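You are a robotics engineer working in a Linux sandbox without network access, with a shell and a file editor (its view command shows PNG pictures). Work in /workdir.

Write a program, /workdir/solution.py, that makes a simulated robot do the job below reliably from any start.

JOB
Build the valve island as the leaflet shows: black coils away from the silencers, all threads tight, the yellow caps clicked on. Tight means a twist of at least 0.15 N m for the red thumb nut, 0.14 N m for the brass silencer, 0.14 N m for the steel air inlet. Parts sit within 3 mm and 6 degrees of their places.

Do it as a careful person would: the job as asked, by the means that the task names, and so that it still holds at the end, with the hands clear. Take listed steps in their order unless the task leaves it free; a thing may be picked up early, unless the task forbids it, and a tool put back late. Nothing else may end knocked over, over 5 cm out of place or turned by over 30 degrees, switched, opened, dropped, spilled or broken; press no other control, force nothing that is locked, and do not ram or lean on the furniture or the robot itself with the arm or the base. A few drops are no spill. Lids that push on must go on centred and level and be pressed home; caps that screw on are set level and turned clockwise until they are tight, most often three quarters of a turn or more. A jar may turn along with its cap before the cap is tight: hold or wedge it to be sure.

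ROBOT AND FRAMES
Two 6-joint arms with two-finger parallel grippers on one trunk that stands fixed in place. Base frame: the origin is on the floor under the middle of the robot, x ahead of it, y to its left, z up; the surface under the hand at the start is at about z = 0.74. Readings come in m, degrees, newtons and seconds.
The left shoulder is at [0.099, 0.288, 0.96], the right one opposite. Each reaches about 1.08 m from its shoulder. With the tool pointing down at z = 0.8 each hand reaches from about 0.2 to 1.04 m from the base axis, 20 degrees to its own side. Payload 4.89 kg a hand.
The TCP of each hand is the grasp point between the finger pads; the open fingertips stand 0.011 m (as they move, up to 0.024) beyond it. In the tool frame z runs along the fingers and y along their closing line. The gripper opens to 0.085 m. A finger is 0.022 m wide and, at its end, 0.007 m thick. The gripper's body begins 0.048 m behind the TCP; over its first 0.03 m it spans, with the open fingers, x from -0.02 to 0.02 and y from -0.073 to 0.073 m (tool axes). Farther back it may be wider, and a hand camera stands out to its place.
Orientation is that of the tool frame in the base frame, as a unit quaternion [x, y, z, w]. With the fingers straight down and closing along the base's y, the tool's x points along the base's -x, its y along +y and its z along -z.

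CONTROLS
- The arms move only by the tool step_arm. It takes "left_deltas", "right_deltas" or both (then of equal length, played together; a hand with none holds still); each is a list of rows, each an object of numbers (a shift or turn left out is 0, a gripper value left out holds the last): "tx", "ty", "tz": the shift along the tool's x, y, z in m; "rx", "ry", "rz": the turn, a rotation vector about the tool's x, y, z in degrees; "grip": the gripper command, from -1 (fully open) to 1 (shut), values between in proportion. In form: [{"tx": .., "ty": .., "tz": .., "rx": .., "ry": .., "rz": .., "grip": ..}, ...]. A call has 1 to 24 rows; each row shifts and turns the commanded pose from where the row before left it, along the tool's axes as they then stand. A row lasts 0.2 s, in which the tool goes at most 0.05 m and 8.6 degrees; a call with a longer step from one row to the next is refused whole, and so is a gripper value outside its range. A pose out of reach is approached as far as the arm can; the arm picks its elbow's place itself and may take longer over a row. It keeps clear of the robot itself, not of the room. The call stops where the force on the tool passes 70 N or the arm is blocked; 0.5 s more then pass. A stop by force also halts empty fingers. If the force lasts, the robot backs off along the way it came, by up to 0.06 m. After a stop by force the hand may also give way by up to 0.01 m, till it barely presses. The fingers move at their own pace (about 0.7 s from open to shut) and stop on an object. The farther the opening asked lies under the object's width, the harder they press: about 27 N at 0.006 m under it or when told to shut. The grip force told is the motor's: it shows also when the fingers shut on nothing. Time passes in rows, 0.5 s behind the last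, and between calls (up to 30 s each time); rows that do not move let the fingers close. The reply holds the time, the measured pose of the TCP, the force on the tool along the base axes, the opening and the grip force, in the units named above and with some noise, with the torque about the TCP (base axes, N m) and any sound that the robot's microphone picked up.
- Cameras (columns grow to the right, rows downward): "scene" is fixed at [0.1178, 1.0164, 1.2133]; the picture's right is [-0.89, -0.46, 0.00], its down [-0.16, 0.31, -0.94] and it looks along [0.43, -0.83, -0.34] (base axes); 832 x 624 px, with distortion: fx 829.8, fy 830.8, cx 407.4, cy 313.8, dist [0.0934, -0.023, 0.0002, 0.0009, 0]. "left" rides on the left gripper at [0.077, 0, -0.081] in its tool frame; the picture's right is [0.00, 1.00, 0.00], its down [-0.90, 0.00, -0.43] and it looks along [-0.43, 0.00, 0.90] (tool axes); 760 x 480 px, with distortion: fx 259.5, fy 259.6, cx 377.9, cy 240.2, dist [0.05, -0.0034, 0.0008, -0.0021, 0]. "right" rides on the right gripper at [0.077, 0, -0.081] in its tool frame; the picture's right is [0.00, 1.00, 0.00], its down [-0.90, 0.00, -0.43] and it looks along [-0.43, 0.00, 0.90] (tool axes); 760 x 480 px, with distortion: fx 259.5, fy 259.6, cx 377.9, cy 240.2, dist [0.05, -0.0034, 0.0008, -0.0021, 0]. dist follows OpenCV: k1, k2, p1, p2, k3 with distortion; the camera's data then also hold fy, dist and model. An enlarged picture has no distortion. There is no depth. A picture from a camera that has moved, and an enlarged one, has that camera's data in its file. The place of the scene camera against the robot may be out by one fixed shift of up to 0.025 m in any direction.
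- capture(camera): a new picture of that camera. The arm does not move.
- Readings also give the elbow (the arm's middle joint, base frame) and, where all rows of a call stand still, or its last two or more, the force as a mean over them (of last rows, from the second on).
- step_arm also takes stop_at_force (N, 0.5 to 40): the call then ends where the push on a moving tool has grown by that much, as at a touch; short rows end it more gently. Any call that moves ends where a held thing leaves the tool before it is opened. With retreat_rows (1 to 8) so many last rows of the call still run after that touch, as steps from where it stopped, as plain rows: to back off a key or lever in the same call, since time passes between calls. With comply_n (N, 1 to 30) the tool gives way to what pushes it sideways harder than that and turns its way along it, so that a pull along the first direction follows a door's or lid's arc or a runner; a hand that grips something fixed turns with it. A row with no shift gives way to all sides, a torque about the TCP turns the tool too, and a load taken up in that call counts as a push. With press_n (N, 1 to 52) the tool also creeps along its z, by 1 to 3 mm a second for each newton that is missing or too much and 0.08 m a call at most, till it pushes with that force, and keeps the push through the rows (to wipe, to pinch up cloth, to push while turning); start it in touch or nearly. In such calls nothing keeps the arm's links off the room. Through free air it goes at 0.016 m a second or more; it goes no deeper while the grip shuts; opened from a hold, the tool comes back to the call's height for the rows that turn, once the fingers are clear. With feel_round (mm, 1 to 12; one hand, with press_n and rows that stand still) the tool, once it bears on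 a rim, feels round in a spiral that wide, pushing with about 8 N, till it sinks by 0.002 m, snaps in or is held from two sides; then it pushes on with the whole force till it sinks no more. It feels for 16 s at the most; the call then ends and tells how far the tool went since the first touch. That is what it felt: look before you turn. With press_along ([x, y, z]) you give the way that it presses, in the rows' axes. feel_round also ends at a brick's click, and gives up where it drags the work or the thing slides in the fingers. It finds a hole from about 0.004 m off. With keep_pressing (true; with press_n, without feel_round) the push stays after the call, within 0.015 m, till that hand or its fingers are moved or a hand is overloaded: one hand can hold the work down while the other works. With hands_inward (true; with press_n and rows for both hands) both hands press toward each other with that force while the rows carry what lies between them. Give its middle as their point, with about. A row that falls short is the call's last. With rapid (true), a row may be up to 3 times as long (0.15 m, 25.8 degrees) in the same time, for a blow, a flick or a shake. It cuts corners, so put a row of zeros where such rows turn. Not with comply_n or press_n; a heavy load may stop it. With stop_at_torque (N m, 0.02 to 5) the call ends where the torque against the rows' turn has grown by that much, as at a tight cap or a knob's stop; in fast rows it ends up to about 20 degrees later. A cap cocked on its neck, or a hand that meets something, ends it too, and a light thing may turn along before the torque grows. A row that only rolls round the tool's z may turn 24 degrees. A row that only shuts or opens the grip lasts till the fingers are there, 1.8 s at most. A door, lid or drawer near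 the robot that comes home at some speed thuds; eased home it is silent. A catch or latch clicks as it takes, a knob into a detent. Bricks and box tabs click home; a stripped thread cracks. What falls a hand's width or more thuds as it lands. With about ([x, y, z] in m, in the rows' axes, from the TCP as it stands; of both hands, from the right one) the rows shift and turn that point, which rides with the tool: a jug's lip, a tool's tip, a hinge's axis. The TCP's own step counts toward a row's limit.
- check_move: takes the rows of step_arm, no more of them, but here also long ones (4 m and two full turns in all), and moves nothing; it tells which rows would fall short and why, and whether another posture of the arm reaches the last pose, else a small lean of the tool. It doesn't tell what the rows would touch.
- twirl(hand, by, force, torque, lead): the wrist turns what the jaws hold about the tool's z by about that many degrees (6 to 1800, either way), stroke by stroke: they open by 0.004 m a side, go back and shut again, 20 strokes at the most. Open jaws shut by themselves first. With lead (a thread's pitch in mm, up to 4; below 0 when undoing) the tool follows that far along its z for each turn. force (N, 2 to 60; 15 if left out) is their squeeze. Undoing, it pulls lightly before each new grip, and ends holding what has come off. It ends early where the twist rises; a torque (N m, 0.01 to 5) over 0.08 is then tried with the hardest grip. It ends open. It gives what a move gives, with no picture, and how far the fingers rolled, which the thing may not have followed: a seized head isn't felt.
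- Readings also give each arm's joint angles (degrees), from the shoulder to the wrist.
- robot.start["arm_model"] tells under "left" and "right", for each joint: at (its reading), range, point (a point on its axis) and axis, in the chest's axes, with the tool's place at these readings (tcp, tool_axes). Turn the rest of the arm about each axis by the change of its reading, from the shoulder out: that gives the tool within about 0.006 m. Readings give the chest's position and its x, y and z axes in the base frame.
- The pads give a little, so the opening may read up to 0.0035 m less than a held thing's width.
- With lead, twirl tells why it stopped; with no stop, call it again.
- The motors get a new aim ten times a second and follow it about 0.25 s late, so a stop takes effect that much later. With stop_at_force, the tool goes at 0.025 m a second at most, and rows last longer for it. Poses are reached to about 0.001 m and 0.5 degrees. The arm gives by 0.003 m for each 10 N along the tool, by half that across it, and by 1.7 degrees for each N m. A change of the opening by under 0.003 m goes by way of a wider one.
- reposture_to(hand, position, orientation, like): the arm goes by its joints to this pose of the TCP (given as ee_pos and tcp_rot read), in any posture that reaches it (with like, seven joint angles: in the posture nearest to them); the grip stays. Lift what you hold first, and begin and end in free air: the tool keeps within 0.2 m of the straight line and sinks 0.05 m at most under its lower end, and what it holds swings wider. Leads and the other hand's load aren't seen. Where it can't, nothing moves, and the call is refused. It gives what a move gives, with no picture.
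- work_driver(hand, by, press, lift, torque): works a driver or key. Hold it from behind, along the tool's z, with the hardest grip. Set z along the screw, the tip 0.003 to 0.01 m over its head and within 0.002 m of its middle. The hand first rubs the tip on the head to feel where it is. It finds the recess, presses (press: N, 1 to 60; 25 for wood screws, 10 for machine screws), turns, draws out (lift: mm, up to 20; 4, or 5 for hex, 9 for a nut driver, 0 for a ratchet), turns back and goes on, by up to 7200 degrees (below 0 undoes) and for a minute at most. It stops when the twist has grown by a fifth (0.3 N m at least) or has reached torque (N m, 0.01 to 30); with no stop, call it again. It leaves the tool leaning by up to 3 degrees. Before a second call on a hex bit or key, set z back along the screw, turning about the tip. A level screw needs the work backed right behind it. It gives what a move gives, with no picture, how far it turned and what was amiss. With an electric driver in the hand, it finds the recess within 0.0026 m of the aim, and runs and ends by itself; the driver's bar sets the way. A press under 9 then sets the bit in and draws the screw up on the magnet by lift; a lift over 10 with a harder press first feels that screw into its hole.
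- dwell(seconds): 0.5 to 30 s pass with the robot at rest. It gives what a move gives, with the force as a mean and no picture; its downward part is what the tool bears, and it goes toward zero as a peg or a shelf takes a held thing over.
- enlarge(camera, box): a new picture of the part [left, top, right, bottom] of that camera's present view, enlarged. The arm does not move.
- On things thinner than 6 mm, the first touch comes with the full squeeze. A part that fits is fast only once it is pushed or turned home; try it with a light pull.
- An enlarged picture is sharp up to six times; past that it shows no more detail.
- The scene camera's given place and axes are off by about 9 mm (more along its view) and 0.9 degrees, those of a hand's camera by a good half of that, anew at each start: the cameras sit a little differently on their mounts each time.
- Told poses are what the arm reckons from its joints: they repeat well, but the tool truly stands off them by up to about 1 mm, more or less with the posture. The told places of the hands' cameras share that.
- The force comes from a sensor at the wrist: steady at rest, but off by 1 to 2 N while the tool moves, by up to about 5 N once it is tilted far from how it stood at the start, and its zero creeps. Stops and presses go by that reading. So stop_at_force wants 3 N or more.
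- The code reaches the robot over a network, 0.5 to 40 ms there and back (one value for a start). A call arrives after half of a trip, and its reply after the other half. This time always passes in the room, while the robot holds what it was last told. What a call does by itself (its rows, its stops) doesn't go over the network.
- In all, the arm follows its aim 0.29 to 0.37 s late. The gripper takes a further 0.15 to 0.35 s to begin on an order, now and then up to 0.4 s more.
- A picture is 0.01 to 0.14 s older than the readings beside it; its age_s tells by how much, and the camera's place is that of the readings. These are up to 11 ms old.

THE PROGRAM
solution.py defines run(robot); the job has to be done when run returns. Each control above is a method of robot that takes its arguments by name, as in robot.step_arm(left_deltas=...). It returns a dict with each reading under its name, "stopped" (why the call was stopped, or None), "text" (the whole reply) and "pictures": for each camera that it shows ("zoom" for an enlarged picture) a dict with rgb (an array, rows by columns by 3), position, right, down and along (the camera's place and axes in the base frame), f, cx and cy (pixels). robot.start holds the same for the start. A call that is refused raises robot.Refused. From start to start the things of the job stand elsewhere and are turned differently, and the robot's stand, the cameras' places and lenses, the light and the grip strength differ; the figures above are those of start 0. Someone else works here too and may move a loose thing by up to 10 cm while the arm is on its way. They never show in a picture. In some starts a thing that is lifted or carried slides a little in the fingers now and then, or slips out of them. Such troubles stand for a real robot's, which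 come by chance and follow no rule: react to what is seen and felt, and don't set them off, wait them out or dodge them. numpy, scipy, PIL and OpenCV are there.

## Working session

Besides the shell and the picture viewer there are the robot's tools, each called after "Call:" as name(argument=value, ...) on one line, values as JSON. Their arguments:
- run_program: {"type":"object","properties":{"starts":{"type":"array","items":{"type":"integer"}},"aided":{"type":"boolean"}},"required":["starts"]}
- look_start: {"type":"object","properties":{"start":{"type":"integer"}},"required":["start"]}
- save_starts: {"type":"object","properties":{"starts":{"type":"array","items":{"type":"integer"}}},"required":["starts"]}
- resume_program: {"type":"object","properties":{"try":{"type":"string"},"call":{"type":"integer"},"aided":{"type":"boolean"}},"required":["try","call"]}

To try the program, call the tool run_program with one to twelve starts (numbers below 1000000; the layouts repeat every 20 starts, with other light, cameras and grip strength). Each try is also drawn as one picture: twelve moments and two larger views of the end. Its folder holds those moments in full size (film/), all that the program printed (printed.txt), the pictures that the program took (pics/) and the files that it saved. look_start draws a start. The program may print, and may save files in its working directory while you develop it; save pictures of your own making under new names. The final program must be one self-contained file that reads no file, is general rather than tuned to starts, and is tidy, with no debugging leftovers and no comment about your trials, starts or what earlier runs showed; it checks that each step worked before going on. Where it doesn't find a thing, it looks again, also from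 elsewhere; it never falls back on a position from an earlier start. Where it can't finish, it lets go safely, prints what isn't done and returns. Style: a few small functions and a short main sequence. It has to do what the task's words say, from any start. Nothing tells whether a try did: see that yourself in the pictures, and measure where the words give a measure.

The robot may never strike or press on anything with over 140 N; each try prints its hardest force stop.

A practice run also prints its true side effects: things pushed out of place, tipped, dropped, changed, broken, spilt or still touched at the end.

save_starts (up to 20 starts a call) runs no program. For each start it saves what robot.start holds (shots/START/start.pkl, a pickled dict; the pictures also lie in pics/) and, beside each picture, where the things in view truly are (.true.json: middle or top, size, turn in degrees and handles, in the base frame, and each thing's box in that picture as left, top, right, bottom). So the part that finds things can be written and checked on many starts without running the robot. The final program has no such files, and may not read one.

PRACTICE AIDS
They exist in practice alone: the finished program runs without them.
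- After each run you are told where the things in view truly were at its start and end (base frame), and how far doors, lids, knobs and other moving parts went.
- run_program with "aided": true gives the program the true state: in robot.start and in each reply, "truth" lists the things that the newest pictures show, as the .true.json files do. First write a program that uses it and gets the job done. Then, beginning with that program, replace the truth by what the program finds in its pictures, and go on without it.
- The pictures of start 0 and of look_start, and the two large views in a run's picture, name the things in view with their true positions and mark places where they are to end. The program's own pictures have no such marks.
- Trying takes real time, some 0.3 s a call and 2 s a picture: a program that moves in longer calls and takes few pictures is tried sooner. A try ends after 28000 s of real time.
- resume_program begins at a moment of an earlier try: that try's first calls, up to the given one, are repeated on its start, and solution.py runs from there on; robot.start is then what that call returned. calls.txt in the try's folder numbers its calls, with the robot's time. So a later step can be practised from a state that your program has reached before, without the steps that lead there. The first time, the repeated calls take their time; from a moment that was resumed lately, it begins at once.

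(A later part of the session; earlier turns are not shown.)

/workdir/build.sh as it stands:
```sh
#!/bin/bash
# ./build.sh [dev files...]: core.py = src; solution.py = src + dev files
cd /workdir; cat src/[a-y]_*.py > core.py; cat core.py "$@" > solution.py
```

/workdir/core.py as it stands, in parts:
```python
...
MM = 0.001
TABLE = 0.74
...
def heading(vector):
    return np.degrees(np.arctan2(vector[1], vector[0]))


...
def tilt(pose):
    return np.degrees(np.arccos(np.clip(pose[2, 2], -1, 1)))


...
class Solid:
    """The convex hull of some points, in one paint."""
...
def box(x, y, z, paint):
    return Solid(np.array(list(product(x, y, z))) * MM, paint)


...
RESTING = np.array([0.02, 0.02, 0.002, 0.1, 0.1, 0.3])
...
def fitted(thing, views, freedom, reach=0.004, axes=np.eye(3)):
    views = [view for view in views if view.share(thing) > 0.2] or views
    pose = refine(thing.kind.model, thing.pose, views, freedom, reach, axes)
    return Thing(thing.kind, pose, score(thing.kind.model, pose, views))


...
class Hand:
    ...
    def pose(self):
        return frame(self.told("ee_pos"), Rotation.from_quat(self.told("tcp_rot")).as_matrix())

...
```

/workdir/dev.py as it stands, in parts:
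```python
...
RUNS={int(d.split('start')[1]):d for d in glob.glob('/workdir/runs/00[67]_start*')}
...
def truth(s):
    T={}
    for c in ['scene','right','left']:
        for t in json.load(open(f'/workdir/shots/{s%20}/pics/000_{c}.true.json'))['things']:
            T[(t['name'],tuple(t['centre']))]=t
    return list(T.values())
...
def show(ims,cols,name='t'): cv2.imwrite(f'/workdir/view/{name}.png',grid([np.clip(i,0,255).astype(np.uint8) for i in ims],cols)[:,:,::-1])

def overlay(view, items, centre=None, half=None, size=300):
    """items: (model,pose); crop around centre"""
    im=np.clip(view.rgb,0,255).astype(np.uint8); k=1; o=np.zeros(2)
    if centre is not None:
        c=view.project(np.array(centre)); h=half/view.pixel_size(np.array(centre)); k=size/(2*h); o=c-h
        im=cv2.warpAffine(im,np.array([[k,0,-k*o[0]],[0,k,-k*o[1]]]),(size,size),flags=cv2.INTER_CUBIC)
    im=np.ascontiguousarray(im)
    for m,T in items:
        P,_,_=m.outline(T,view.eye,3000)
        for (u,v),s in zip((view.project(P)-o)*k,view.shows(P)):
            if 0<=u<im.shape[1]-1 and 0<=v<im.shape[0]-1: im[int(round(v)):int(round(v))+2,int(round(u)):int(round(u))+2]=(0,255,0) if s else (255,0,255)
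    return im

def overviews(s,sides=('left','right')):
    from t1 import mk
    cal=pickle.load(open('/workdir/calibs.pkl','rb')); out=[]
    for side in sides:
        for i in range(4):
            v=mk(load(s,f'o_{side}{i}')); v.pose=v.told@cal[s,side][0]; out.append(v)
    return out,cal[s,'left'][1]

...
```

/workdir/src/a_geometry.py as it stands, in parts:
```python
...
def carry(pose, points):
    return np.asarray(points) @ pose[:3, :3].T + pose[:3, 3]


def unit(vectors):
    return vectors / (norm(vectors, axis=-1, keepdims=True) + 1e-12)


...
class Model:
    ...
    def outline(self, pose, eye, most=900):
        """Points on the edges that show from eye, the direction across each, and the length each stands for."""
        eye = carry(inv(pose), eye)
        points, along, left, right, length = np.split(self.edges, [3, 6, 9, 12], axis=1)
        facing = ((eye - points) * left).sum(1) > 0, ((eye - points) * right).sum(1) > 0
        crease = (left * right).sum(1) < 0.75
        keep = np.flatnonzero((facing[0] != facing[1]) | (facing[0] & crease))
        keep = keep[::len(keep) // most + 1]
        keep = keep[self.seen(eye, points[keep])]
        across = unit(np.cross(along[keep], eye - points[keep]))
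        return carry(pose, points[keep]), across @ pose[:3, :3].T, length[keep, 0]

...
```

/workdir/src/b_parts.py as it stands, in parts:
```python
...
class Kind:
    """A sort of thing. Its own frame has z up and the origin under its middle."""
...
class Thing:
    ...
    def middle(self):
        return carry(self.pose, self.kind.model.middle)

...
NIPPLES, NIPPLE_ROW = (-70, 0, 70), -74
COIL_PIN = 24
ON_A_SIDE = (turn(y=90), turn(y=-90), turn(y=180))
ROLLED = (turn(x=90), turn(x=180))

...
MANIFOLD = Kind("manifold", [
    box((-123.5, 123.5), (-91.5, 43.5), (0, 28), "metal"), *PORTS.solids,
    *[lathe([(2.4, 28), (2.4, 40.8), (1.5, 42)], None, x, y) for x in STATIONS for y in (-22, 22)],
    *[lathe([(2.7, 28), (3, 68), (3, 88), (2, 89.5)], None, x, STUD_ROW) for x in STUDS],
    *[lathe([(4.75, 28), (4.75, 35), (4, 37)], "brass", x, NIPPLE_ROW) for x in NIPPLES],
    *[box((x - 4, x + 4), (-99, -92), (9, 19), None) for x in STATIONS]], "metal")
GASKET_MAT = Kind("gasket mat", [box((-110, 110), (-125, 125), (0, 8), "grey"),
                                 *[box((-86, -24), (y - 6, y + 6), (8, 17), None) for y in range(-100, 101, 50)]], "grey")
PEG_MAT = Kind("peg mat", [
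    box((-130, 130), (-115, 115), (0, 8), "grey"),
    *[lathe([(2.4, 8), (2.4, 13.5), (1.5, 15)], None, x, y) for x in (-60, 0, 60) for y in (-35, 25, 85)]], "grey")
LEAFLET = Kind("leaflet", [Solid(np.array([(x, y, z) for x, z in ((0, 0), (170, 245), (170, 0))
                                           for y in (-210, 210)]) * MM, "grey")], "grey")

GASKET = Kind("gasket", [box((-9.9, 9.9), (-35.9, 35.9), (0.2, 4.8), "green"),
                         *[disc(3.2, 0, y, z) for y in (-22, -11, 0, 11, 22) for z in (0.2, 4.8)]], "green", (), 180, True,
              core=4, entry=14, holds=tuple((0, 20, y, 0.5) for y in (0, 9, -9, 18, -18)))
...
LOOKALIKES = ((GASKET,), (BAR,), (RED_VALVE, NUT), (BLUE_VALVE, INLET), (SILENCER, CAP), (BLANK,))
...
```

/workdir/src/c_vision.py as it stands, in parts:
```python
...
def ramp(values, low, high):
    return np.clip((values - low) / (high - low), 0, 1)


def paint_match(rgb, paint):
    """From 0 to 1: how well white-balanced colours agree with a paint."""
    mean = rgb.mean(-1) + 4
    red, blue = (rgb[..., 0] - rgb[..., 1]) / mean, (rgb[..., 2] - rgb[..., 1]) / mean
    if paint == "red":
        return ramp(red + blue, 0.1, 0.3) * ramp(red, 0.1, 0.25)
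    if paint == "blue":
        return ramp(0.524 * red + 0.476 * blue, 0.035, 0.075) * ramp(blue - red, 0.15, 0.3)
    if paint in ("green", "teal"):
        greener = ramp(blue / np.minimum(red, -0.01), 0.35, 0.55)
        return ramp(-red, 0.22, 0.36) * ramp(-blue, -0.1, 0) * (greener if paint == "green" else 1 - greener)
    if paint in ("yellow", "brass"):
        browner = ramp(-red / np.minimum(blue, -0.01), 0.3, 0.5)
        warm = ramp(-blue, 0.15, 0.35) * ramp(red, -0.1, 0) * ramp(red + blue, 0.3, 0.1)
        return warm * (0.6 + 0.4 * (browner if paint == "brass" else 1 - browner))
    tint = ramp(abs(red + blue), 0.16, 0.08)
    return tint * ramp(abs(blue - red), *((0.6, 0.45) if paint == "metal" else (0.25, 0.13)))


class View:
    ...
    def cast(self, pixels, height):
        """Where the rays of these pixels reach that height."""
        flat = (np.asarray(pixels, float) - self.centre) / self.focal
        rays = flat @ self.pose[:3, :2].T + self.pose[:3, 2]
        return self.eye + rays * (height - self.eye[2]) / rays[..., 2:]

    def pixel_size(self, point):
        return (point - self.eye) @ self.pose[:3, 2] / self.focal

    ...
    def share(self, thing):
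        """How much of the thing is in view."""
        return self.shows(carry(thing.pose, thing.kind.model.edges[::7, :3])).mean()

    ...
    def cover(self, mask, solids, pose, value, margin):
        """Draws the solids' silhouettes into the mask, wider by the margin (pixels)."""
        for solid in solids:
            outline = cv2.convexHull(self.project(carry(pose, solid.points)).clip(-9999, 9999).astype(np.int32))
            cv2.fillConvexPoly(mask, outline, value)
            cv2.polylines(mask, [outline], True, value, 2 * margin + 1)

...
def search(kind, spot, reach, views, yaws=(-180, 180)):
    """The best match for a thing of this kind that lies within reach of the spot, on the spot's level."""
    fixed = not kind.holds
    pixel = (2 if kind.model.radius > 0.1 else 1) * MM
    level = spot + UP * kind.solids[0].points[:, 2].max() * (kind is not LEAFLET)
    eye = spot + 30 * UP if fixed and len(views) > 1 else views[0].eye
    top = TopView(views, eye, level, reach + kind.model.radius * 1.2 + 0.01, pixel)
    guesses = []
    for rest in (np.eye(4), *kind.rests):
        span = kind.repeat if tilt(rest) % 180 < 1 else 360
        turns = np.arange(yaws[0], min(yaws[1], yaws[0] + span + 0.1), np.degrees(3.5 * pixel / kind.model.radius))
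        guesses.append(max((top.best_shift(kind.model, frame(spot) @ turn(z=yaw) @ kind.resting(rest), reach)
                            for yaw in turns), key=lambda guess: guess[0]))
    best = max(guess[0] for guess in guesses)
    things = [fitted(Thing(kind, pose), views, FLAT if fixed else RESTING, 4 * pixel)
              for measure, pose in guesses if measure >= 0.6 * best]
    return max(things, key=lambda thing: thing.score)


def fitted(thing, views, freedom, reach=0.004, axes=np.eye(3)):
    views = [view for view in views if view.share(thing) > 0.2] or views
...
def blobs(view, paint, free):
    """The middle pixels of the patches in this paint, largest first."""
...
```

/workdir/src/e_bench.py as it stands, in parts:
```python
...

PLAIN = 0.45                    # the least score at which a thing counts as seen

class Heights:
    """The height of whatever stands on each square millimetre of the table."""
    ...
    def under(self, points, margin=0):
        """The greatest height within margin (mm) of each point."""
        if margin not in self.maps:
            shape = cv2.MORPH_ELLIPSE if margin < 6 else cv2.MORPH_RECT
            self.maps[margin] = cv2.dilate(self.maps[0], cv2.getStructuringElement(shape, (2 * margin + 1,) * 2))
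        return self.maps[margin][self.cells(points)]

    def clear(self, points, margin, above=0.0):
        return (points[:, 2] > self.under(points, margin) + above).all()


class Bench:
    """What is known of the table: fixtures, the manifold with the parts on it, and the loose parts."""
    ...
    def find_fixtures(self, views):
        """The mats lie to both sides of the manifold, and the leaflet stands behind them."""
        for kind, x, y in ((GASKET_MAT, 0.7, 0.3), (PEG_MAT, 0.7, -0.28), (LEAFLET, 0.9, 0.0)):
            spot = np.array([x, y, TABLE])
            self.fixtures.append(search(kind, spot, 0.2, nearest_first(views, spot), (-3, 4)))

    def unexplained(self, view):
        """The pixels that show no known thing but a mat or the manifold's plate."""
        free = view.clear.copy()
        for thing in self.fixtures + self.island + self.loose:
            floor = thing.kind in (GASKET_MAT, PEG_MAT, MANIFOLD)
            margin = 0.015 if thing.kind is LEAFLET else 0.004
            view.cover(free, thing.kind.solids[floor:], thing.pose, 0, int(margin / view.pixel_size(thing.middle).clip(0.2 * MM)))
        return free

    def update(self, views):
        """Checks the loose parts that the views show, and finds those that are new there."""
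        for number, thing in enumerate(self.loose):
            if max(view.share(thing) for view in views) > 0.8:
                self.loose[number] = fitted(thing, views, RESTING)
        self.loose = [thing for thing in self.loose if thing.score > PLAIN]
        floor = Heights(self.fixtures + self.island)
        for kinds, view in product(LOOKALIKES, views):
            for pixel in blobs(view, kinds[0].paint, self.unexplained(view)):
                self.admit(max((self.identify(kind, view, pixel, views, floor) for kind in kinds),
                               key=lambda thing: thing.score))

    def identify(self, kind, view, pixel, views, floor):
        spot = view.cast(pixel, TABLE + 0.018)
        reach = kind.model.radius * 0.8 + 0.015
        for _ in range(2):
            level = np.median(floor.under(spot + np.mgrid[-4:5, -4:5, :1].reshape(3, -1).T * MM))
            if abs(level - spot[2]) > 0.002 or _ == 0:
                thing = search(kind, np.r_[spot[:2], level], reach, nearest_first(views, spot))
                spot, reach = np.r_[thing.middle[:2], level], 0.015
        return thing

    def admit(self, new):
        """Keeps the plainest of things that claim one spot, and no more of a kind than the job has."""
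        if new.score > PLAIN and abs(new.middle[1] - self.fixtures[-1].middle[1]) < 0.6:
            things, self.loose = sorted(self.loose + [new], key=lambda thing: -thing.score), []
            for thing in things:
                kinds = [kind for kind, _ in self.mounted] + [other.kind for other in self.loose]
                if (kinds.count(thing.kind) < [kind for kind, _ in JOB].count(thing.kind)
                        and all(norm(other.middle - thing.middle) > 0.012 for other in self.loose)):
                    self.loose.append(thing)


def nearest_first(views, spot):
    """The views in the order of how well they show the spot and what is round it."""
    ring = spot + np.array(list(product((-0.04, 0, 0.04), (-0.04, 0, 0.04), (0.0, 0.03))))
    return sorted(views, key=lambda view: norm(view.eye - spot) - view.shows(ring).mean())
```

View /workdir/view/t.png

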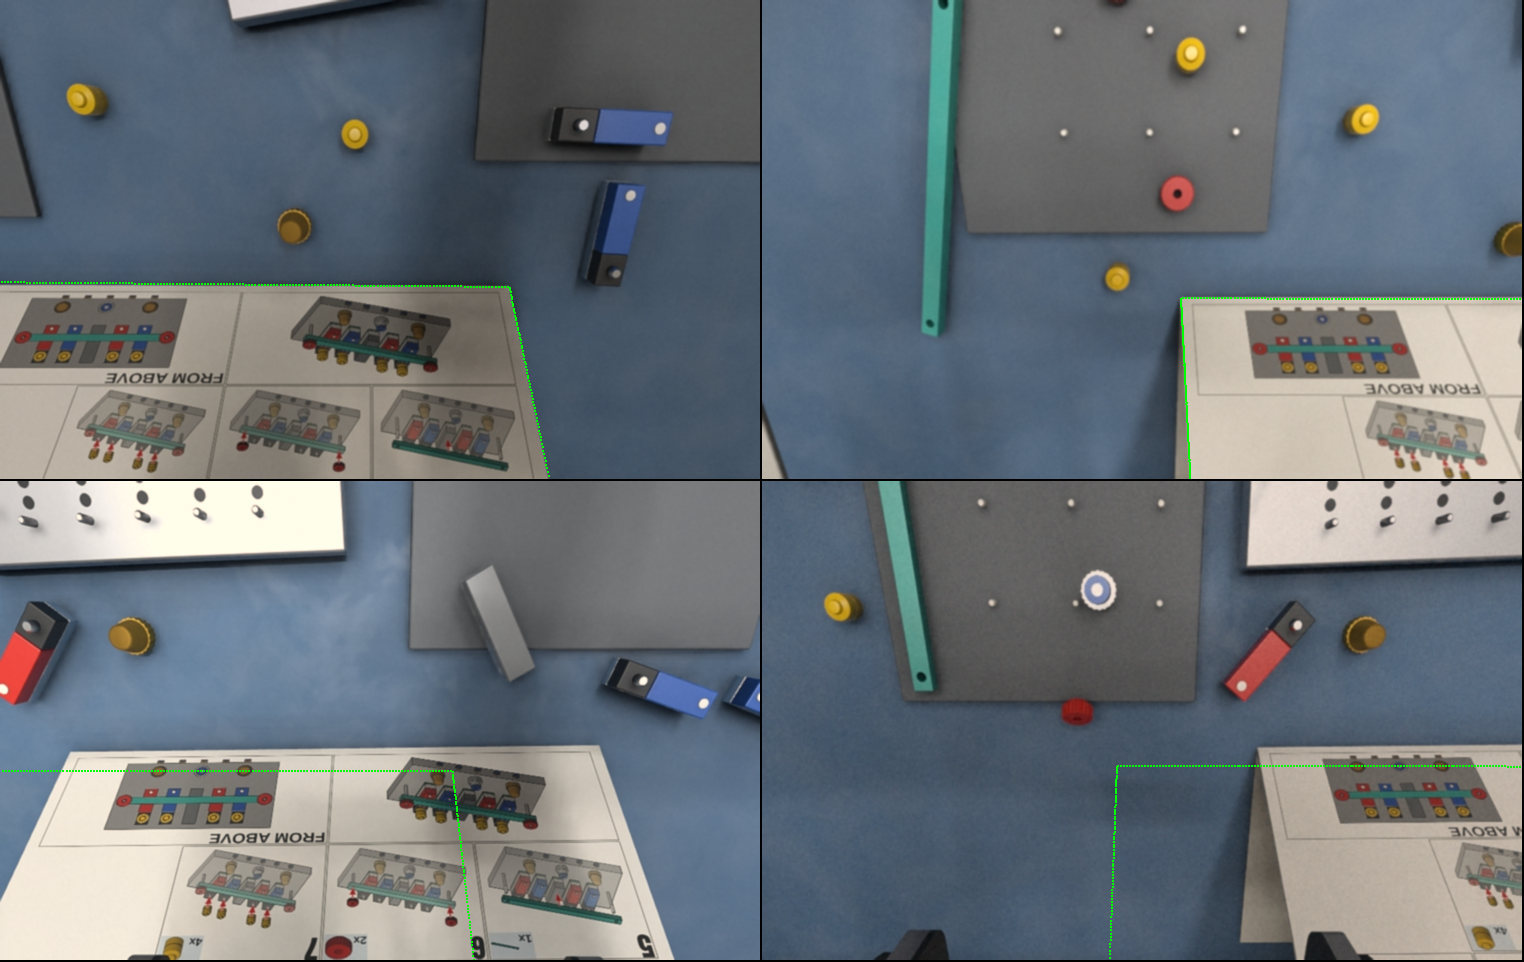

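```bash
cd /workdir; python - <<'EOF'
s=open('src/b_parts.py').read()
a=s.index('LEAFLET = Kind'); b=s.index('GASKET = Kind')
s=s[:a]+'''LEAFLET = Kind("leaflet", [Solid(np.array([(x, y, z) for x, z in ((0, 0), (144, 260), (170, 0))
                                           for y in (-210, 210)]) * MM, "paper")], "paper")
LEAFLET_FOOT = Kind("leaflet's foot", [box((0, 6), (-210, 210), (0, 0.5), "paper")], "paper")

'''+s[b:]
open('src/b_parts.py','w').write(s)
s=open('src/c_vision.py').read()
s=s.replace('''    tint = ramp(abs(red + blue), 0.16, 0.08)
''','''    tint = ramp(abs(red + blue), 0.16, 0.08)
    if paint == "paper":
        return tint * ramp(red - blue, 0.02, 0.08)
''').replace(" * (kind is not LEAFLET)","")
open('src/c_vision.py','w').write(s)
s=open('src/e_bench.py').read()
s=s.replace('''(LEAFLET, 0.9, 0.0)):''','''(LEAFLET_FOOT, 0.9, 0.05)):''').replace('''            self.fixtures.append(search(kind, spot, 0.2, nearest_first(views, spot), (-3, 4)))
''','''            self.fixtures.append(search(kind, spot, 0.2, nearest_first(views, spot), (-4, 5)))
        self.fixtures[-1].kind = LEAFLET
''')
open('src/e_bench.py','w').write(s)
EOF
./build.sh; cat > t6.py <<'EOF'
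from t1 import *
ims=[]
for s in sorted(RUNS):
    vs,man=overviews(s)
    b=Bench(); b.manifold=Thing(MANIFOLD,man); b.find_fixtures(vs)
    T=truth(s); g=np.mean([t['centre'] for t in T if 'gasket' in t['name']],0)
    print(s,g,' '.join(f'{((f.pose[:2,3]-g[:2])*1e3).round()} {heading(f.pose[:,0]):.1f} {f.score:.2f}' for f in b.fixtures),b.fixtures[-1].pose[:2,3])
    ims.append(cv2.resize(overlay(vs[2],[(f.kind.model,f.pose) for f in b.fixtures]),None,fx=.5,fy=.5,interpolation=cv2.INTER_AREA))
show(ims,4)
EOF
python t6.py
```

```text
0 [0.565 0.37  0.759] [55. -0.] 0.4 0.37 [  74. -559.] 0.4 0.53 [ 257. -297.] -0.1 0.49 [0.8224 0.0726]
2 [0.665 0.37  0.759] [55.  1.] 0.1 0.34 [  75. -560.] -0.0 0.62 [ 255. -261.] 3.3 0.76 [0.9205 0.109 ]
3 [0.715 0.32  0.759] [54. -0.] 0.1 0.37 [  86. -567.] 0.3 0.57 [ 259. -234.] 1.9 0.68 [0.9744 0.0863]
4 [0.665 0.27  0.759] [54. -1.] 0.0 0.37 [  75. -559.] -0.1 0.58 [ 254. -289.] 2.8 0.60 [ 0.9189 -0.0194]
5 [0.665 0.32  0.759] [55. -2.] -0.1 0.35 [  75. -560.] 0.1 0.57 [ 255. -242.] -1.2 0.67 [0.9201 0.0781]
6 [0.715 0.22  0.759] [55.  1.] 0.2 0.31 [  75. -561.] 0.5 0.47 [ 263. -294.] -0.2 0.61 [ 0.9785 -0.0737]
7 [0.565 0.32  0.759] [54. -0.] 0.6 0.42 [  76. -559.] 0.1 0.59 [ 239. -180.] 0.7 0.77 [0.8041 0.1404]
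8 [0.665 0.27  0.759] [52. -1.] 0.4 0.33 [  75. -561.] 0.1 0.59 [ 263. -292.] 1.5 0.59 [ 0.9282 -0.0225]
9 [0.615 0.42  0.759] [54. -0.] -0.0 0.37 [  75. -560.] -0.0 0.63 [ 237. -328.] 1.7 0.62 [0.8523 0.0918]
10 [0.6684 0.412  0.759 ] [53. -2.] 2.4 0.26 [  71. -552.] 0.2 0.57 [ 257. -291.] -1.3 0.65 [0.9255 0.1206]
11 [0.715 0.27  0.759] [54. -1.] 0.1 0.36 [  75. -561.] -0.5 0.46 [ 235. -276.] -1.8 0.58 [ 0.9498 -0.0057]
12 [0.615 0.32  0.759] [55.  2.] 0.3 0.42 [  74. -559.] -0.1 0.60 [ 249. -219.] 4.2 0.64 [0.8641 0.101 ]
13 [0.715 0.27  0.759] [55. -2.] 0.4 0.33 [  75. -561.] -0.1 0.48 [ 260. -240.] -2.0 0.57 [0.9749 0.0303]
14 [0.715 0.27  0.759] [54. -0.] 0.0 0.37 [  75. -561.] -0.1 0.49 [ 266. -219.] -0.9 0.81 [0.9811 0.0511]
16 [0.665 0.42  0.759] [54. -2.] 0.0 0.30 [  75. -559.] 0.6 0.57 [ 258. -313.] -1.9 0.67 [0.9229 0.1065]
17 [0.715 0.37  0.759] [55. -0.] -0.0 0.37 [  76. -560.] -0.5 0.51 [ 263. -281.] -0.2 0.58 [0.9783 0.0889]
```

View /workdir/view/t.png

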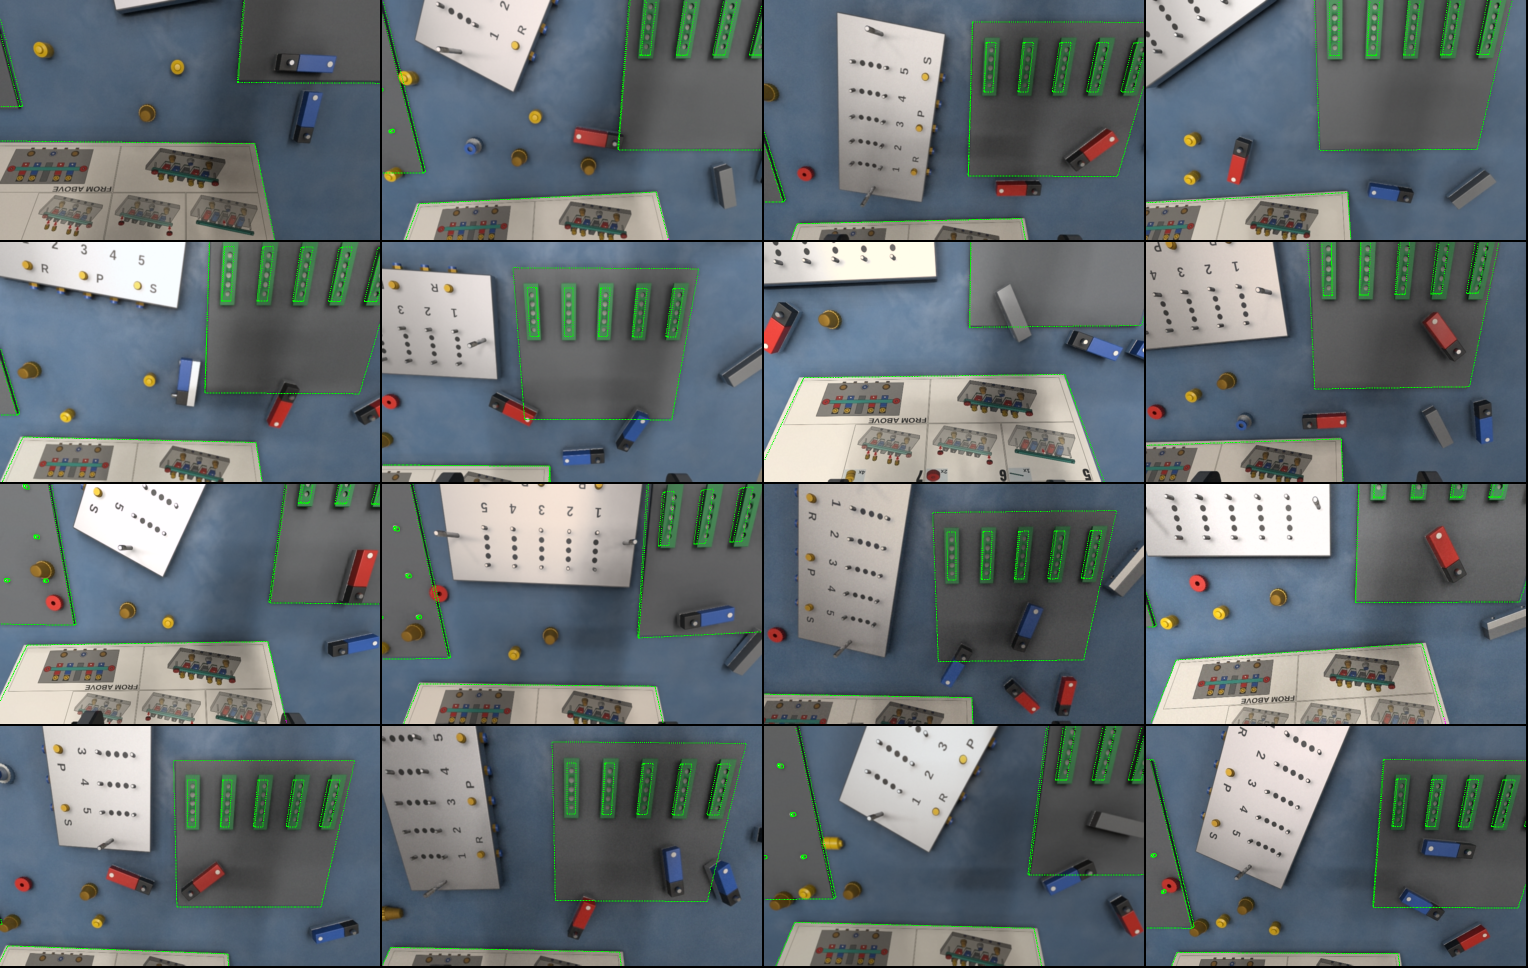

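```bash
cd /workdir; python - <<'EOF'
s=open('src/b_parts.py').read()
a=s.index('LEAFLET_FOOT = Kind'); b=s.index('GASKET = Kind')
s=s[:a]+'''# Each fixture with the solids that it is known by, and the middle of the area where it may stand.
FIXTURES = ((GASKET_MAT, GASKET_MAT.solids[:1], (0.7, 0.3, TABLE)), (PEG_MAT, PEG_MAT.solids, (0.7, -0.28, TABLE)),
            (LEAFLET, [box((0, 6), (-210, 210), (0, 0.5), "paper")], (0.9, 0.05, TABLE)))

'''+s[b:]
open('src/b_parts.py','w').write(s)
s=open('src/e_bench.py').read()
a=s.index('        """The mats lie'); b=s.index('    def unexplained')
s=s[:a]+'''        for kind, marks, spot in FIXTURES:
            found = search(Kind(kind.name, marks, kind.paint), np.array(spot), 0.2, nearest_first(views, spot), (-12, 13))
            self.fixtures.append(Thing(kind, found.pose, found.score))

'''+s[b:]
s=s.replace("abs(new.middle[1] - self.fixtures[-1].middle[1]) < 0.6","abs(new.middle[1] - np.mean([mat.middle[1] for mat in self.fixtures[:2]])) < 0.58")
s=s.replace("fitted(thing, views, RESTING)","fitted(thing, nearest_first(views, thing.middle)[:2], RESTING)").replace("reach, nearest_first(views, spot))","reach, nearest_first(views, spot)[:2])")
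open('src/e_bench.py','w').write(s)
EOF
./build.sh; cat >> t4.py <<'EOF'
    for t in b.loose:
        if t.kind is not GASKET and (t.score<0.6 or tilt(t.pose)>8):
            v=nearest_first(vs,t.middle)[0]; im=overlay(v,[(t.kind.model,t.pose)],t.middle,min(t.kind.model.radius*1.2,0.13),190); cv2.putText(im,f'{s} {t.kind.name[:6]} {t.score:.2f} t{tilt(t.pose):.0f}',(2,12),0,0.45,(255,255,255)); ims.append(im)
show(ims[:64],8)
EOF
sed -i 's/im\[int(round(v)):int(round(v))+2,int(round(u)):int(round(u))+2\]=/im[int(round(v)):int(round(v))+1+(size>250),int(round(u)):int(round(u))+1+(size>250)]=/' dev.py; python t4.py 0 5 13 7 4 11
```

```text
0 0.8 17.3s 18 [ 55. -27.] 0.6 0.28 [  74. -559.] 0.4 0.53 [ 258. -297.] 0.1 0.46
     gaske: 50/e9 48/e8 48/e10 MISSING MISSING bar: 68/t7 valve: 54/e4 53 nut: 87 68 valve: 55 53 inlet: 74 silen: 63/t93 54 cap: 64/t179 56/t180 55 45/t179 block: 68/e4
5 0.8 30.0s 20 [55. -2.] -0.0 0.50 [  75. -560.] 0.0 0.57 [ 255. -242.] -1.2 0.67
     gaske: 74 72 71 71 70 bar: 50/e8/t9 valve: 59 49/e5 nut: 88 88 valve: 73/t88 66 inlet: 73 silen: 67 53 cap: 75 72 71 71 block: 64
13 0.9 26.7s 19 [54. -0.] 0.4 0.39 [  75. -561.] -0.1 0.48 [ 260. -240.] -2.0 0.57
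     gaske: 61 59 57 56 MISSING bar: 67 valve: 60 55 nut: 67 57 valve: 49/e3 47 inlet: 55 silen: 63 59 cap: 59 58 57 56 block: 67/e370/t8
7 0.9 24.8s 16 [55.  1.] 0.1 0.56 [  76. -559.] 0.1 0.59 [ 239. -180.] 0.7 0.77
     gaske: 75 75 MISSING MISSING MISSING bar: 80 valve: 67 MISSING nut: 69 56/t94 valve: 66 65 inlet: 66 silen: 70 69 cap: 64 62 62 48 block: 77/t8
4 1.0 30.6s 19 [55. -1.] 0.0 0.53 [  75. -559.] -0.1 0.58 [ 254. -289.] 2.8 0.60
     gaske: 79 74 74 72 MISSING bar: 85 valve: 67/t88 61/e4 nut: 77/t25 76 valve: 69 54 inlet: 64 silen: 77 69 cap: 62/t180 61 55/t179 50/e6/t90 block: 80/e535/t8
11 0.9 27.8s 17 [54. -1.] 0.1 0.45 [  75. -561.] -0.5 0.46 [ 236. -276.] -2.4 0.63
     gaske: 76 68 67 66 MISSING bar: 79/t10 valve: 59 57 nut: 75 52 valve: 68 51/e9 inlet: 47 silen: 62 MISSING cap: 49/t179 46 46 MISSING block: 65/t90
```

View /workdir/view/t.png

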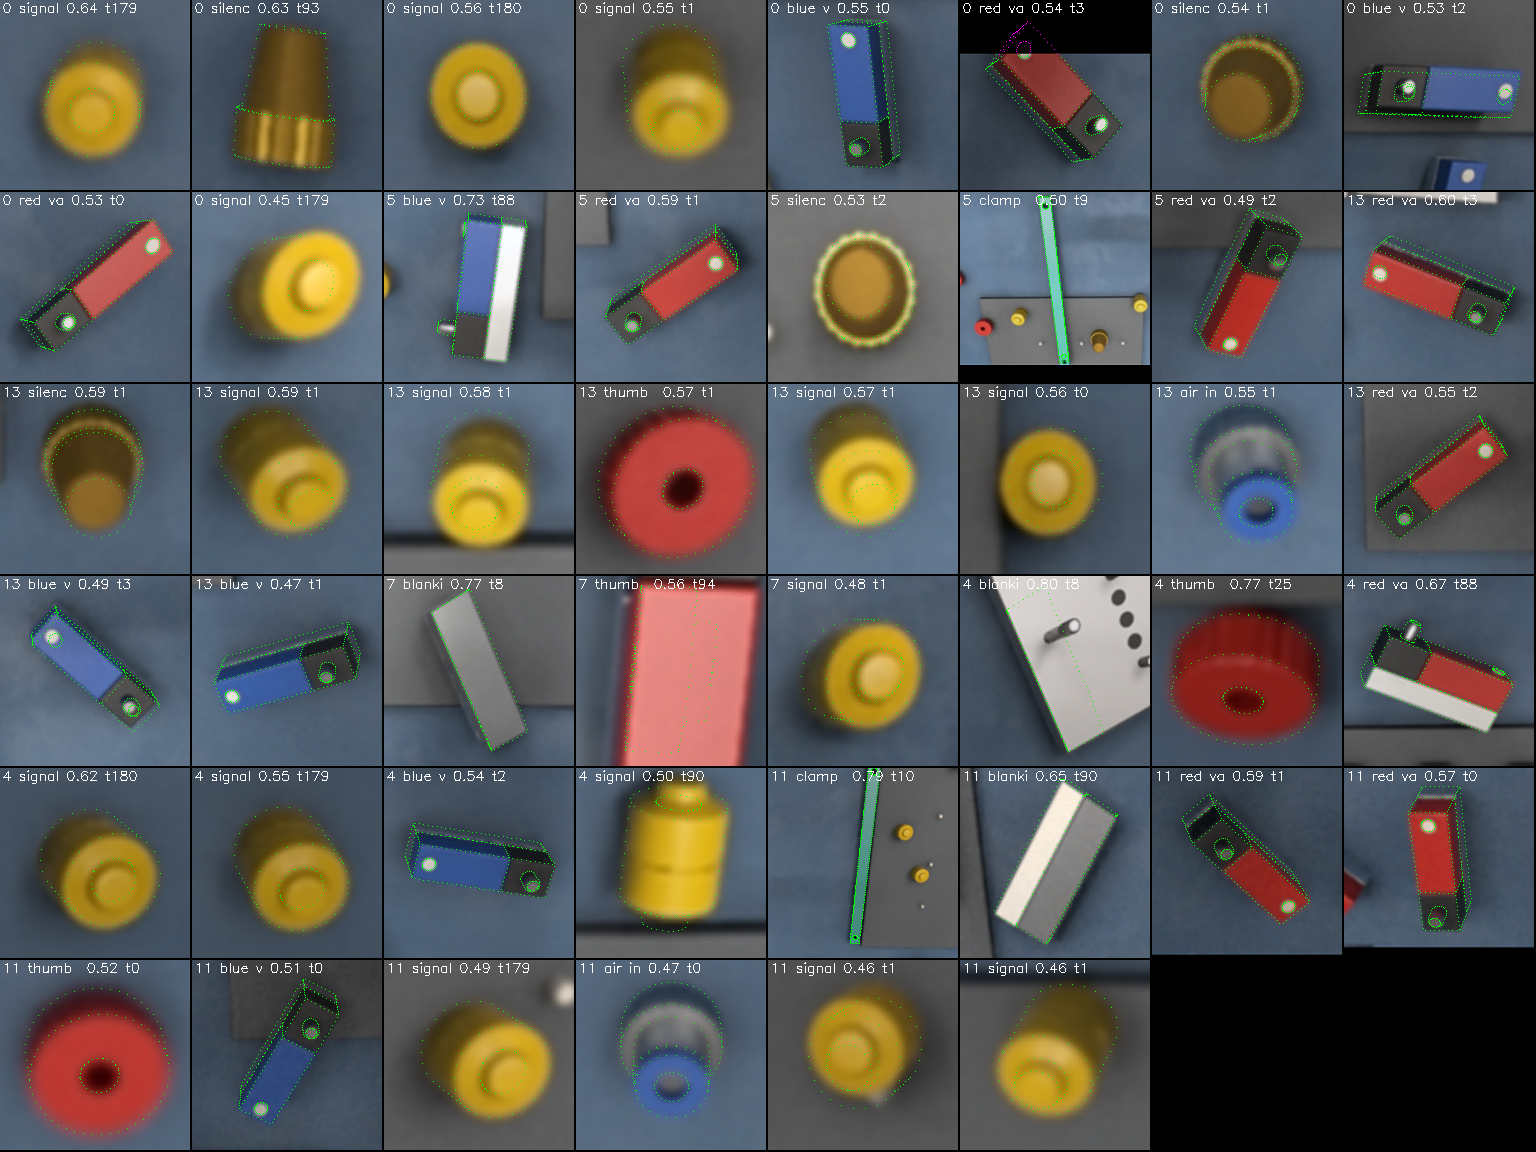

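```bash
cd /workdir; python - <<'EOF'
s=open('src/a_geometry.py').read()
s=s.replace('''        across = unit(np.cross(along[keep], eye - points[keep]))
        return carry(pose, points[keep]), across @ pose[:3, :3].T, length[keep, 0]''','''        across = np.cross(along[keep], unit(eye - points[keep]))
        return carry(pose, points[keep]), unit(across) @ pose[:3, :3].T, length[keep, 0] * norm(across, axis=1)''')
open('src/a_geometry.py','w').write(s)
s=open('src/b_parts.py').read()
a=s.index('# Each fixture with'); b=s.index('GASKET = Kind')
s=s[:a]+'''# Each fixture with the solids that it is known by, and the middle of the area where it may stand.
FIXTURES = ((GASKET_MAT, [GASKET_MAT.solids[0], *[box((-91, -19), (y - 10, y + 10), (17, 22), "green") for y in RIBS]],
             (0.7, 0.3, TABLE)),
            (PEG_MAT, PEG_MAT.solids, (0.7, -0.28, TABLE)),
            (LEAFLET, [box((0, 6), (-210, 210), (0, 0.5), "paper")], (0.9, 0.05, TABLE)))

'''+s[b:]
s=s.replace('for y in range(-100, 101, 50)]]','for y in RIBS]]').replace('COIL_PIN = 24\n','COIL_PIN = 24\nRIBS = (-100, -50, 0, 50, 100)\n')
open('src/b_parts.py','w').write(s)
s=open('src/c_vision.py').read()
s=s.replace("    return max(things, key=lambda thing: thing.score)\n\n\ndef fitted","    return max(things, key=likelihood)\n\n\ndef likelihood(thing):\n    \"\"\"Things seldom stand on their heads.\"\"\"\n    return thing.score * (0.75 if tilt(thing.pose) > 135 else 1)\n\n\ndef fitted")
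open('src/c_vision.py','w').write(s)
s=open('src/e_bench.py').read()
a=s.index('    def unexplained'); b=s.index('def nearest_first')
s=s[:a]+'''    def unexplained(self, view, paint):
        """The pixels where a part in this paint could be that is not known yet."""
        free, pale = view.clear.copy(), paint == "pale"
        for thing in self.fixtures[0 if pale else 2:] + self.island + self.loose:
            floor = thing in self.fixtures[:2] or thing is self.manifold and not pale
            margin = (0.015 if thing.kind is LEAFLET else 0.004) / max(view.pixel_size(thing.pose[:3, 3]), 0.2 * MM)
            view.cover(free, thing.kind.solids[floor:], thing.pose, 0, int(margin))
        return free

    def update(self, views):
        """Checks the loose parts that the views show, and finds those that are new there."""
        for number, thing in enumerate(self.loose):
            if max(view.share(thing) for view in views) > 0.8:
                self.loose[number] = fitted(thing, nearest_first(views, thing.middle)[:2], RESTING)
        self.loose = [thing for thing in self.loose if thing.score > PLAIN]
        floor, table_middle = Heights(self.fixtures + self.island), np.mean([mat.middle[1] for mat in self.fixtures[:2]])
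        for kinds, view in product(LOOKALIKES, views):
            for pixel in blobs(view, kinds[0].paint, self.unexplained(view, kinds[0].paint)):
                spot = view.cast(pixel, TABLE + 0.018)
                if abs(spot[1] - table_middle) < 0.58 and 0.25 < spot[0] < 1.15:
                    self.admit(max((identify(kind, spot, views, floor) for kind in kinds), key=likelihood))

    def admit(self, new):
        """Of things that claim one spot, the likeliest is kept."""
        rivals = [thing for thing in self.loose if norm(thing.middle - new.middle) < 0.012]
        if new.score > PLAIN and all(likelihood(new) > likelihood(thing) for thing in rivals):
            self.loose = [thing for thing in self.loose if thing not in rivals] + [new]


def identify(kind, spot, views, floor):
    """The best match near the spot for a thing of this kind that rests on the floor there."""
    views, reach, thing = nearest_first(views, spot)[:2], kind.model.radius * 0.6 + 0.015, None
    for _ in range(2):
        level = np.median(floor.under(spot + np.mgrid[-3:4, -3:4, :1].reshape(3, -1).T * MM))
        if not thing or abs(level - spot[2]) > 0.003:
            found = search(kind, np.r_[spot[:2], level], reach, views)
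            thing = max(found, thing or found, key=likelihood)
            spot, reach = np.r_[thing.middle[:2], level], 0.015
    return thing


'''+s[b:]
s=s.replace("PLAIN = 0.45 ","PLAIN = 0.35 ")
open('src/e_bench.py','w').write(s)
EOF
./build.sh; sed -i 's/t.score<0.6 or tilt(t.pose)>8/t.score<0.52 or tilt(t.pose)>8/; s/if t.kind is not GASKET and (/if (/' t4.py; python -m cProfile -s tottime t4.py 0 5 13 7 4 11 | head -40
```

```text
0 1.2 19.3s 25 [55.  1.] 0.3 0.56 [  74. -559.] 0.4 0.53 [ 258. -297.] 0.1 0.46
     gaske: 60 59 57 59 62 bar: 52/e6 valve: 49 55 nut: 69 86 valve: 54 58 inlet: 73 silen: 53 66/t93 cap: 54 45 54 57 block: 40/e231 71/e4 54/e280/t10 52/e664/t171 52/e316/t10 52/e706
5 1.0 33.9s 29 [55.  0.] 0.1 0.52 [  75. -560.] 0.0 0.57 [ 255. -242.] -1.2 0.67
     gaske: 74 72 71 71 75 bar: 50/e8/t9 64/e17/t9 valve: 60 50/e6 nut: 88 88 valve: 68 75/t88 inlet: 74 silen: 65 71 cap: 74 72 73 78 block: 65 39/e88 51/e190/t8 52/e254 47/e214 39/e63/t6 36/e581 36/e709 36/e599/t90
13 1.0 23.7s 23 [54. -0.] 0.3 0.45 [  75. -561.] -0.1 0.49 [ 260. -240.] -2.0 0.55
     gaske: 63 62 58 58 59 bar: 67 valve: 54 62 nut: 63 59 valve: 49/e3 45 inlet: 53 silen: 57 62 cap: 60 57 55 59 block: 37/e11/t89 42/e616 66/e341/t6 57/e364/t8
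7 1.0 21.4s 27 [55.  0.] 0.0 0.66 [  76. -533.] 0.0 0.32 [ 239. -180.] 0.7 0.77
     gaske: 75 75 73 73 73 bar: 74 valve: 68 41/e10/t90 nut: 68 52/t51 valve: 68 66 inlet: 66 silen: 67 72 cap: 64 63 64 49 block: 61/e221/t11 79/t8 65/e55 72/e197/t11 36/e246/t8 48/e369/t8 48/e251 64/e461
4 1.0 24.9s 25 [54. -1.] -0.0 0.60 [  75. -559.] -0.1 0.58 [ 254. -289.] 2.8 0.59
     gaske: 77 74 74 72 79 bar: 63/e26 86 valve: 69/t89 59/e4 nut: 77 75/t25 valve: 70 55 inlet: 65 silen: 68 76 cap: 52 49/e3 53/e5/t90 62 block: 60/e4/t8 46/e329 48/e301/t8 43/e353 61/e582
11 0.8 21.0s 26 [54. -0.] 0.0 0.57 [  75. -561.] -0.5 0.46 [ 235. -279.] -1.8 0.59
     gaske: 76 75 67 67 68 bar: 62/e13/t10 51/e29 valve: 59 58 nut: 75 52 valve: 69 53/e9 inlet: 48 silen: 61 39/t90 cap: 47 43 46 47 block: 36/e112/t92 68/t90 36/e228/t90 40/e285 38/e159/t93 56/e620
         115219317 function calls (115180179 primitive calls) in 151.031 seconds

   Ordered by: internal time

   ncalls  tottime  percall  cumtime  percall filename:lineno(function)
    94896   38.675    0.000   49.297    0.001 core.py:509(tally)
  2686349   18.633    0.000   18.633    0.000 {method 'reduce' of 'numpy.ufunc' objects}
   570058   11.455    0.000   18.145    0.000 core.py:93(hides)
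   651905    7.850    0.000   25.906    0.000 numeric.py:1556(cross)
  3911962    6.343    0.000    9.991    0.000 numeric.py:1420(normalize_axis_tuple)
   273673    5.693    0.000    5.788    0.000 core.py:391(project)
   115088    4.995    0.000   54.405    0.000 core.py:167(seen)
    65627    4.386    0.000   47.578    0.001 core.py:174(outline)
  1955957    4.291    0.000   16.243    0.000 numeric.py:1482(moveaxis)
  1006002    3.643    0.000   11.767    0.000 _linalg.py:2623(norm)
29459203/29457888    2.756    0.000    2.756    0.000 {built-in method builtins.len}
    47448    2.560    0.000  114.170    0.002 core.py:517(best_shift)
    49461    1.959    0.000   27.628    0.001 core.py:186(faces)
    18125    1.871    0.000    5.401    0.000 core.py:425(edge_offsets)
   737724    1.656    0.000    1.911    0.000 _methods.py:98(_clip)
  7689885    1.587    0.000    6.955    0.000 core.py:496(map)
   379626    1.482    0.000    1.533    0.000 core.py:53(carry)
   314187    1.381    0.000    4.755    0.000 core.py:57(unit)
    47020    1.371    0.000    1.371    0.000 {remap}
     3666    1.322    0.000    1.322    0.000 {GaussianBlur}
     1035    1.273    0.001   20.762    0.020 core.py:439(refine)
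  7823924    1.244    0.000    1.861    0.000 numeric.py:1469(<genexpr>)
  1687658    0.991    0.000    0.991    0.000 {method 'astype' of 'numpy.ndarray' objects}
```

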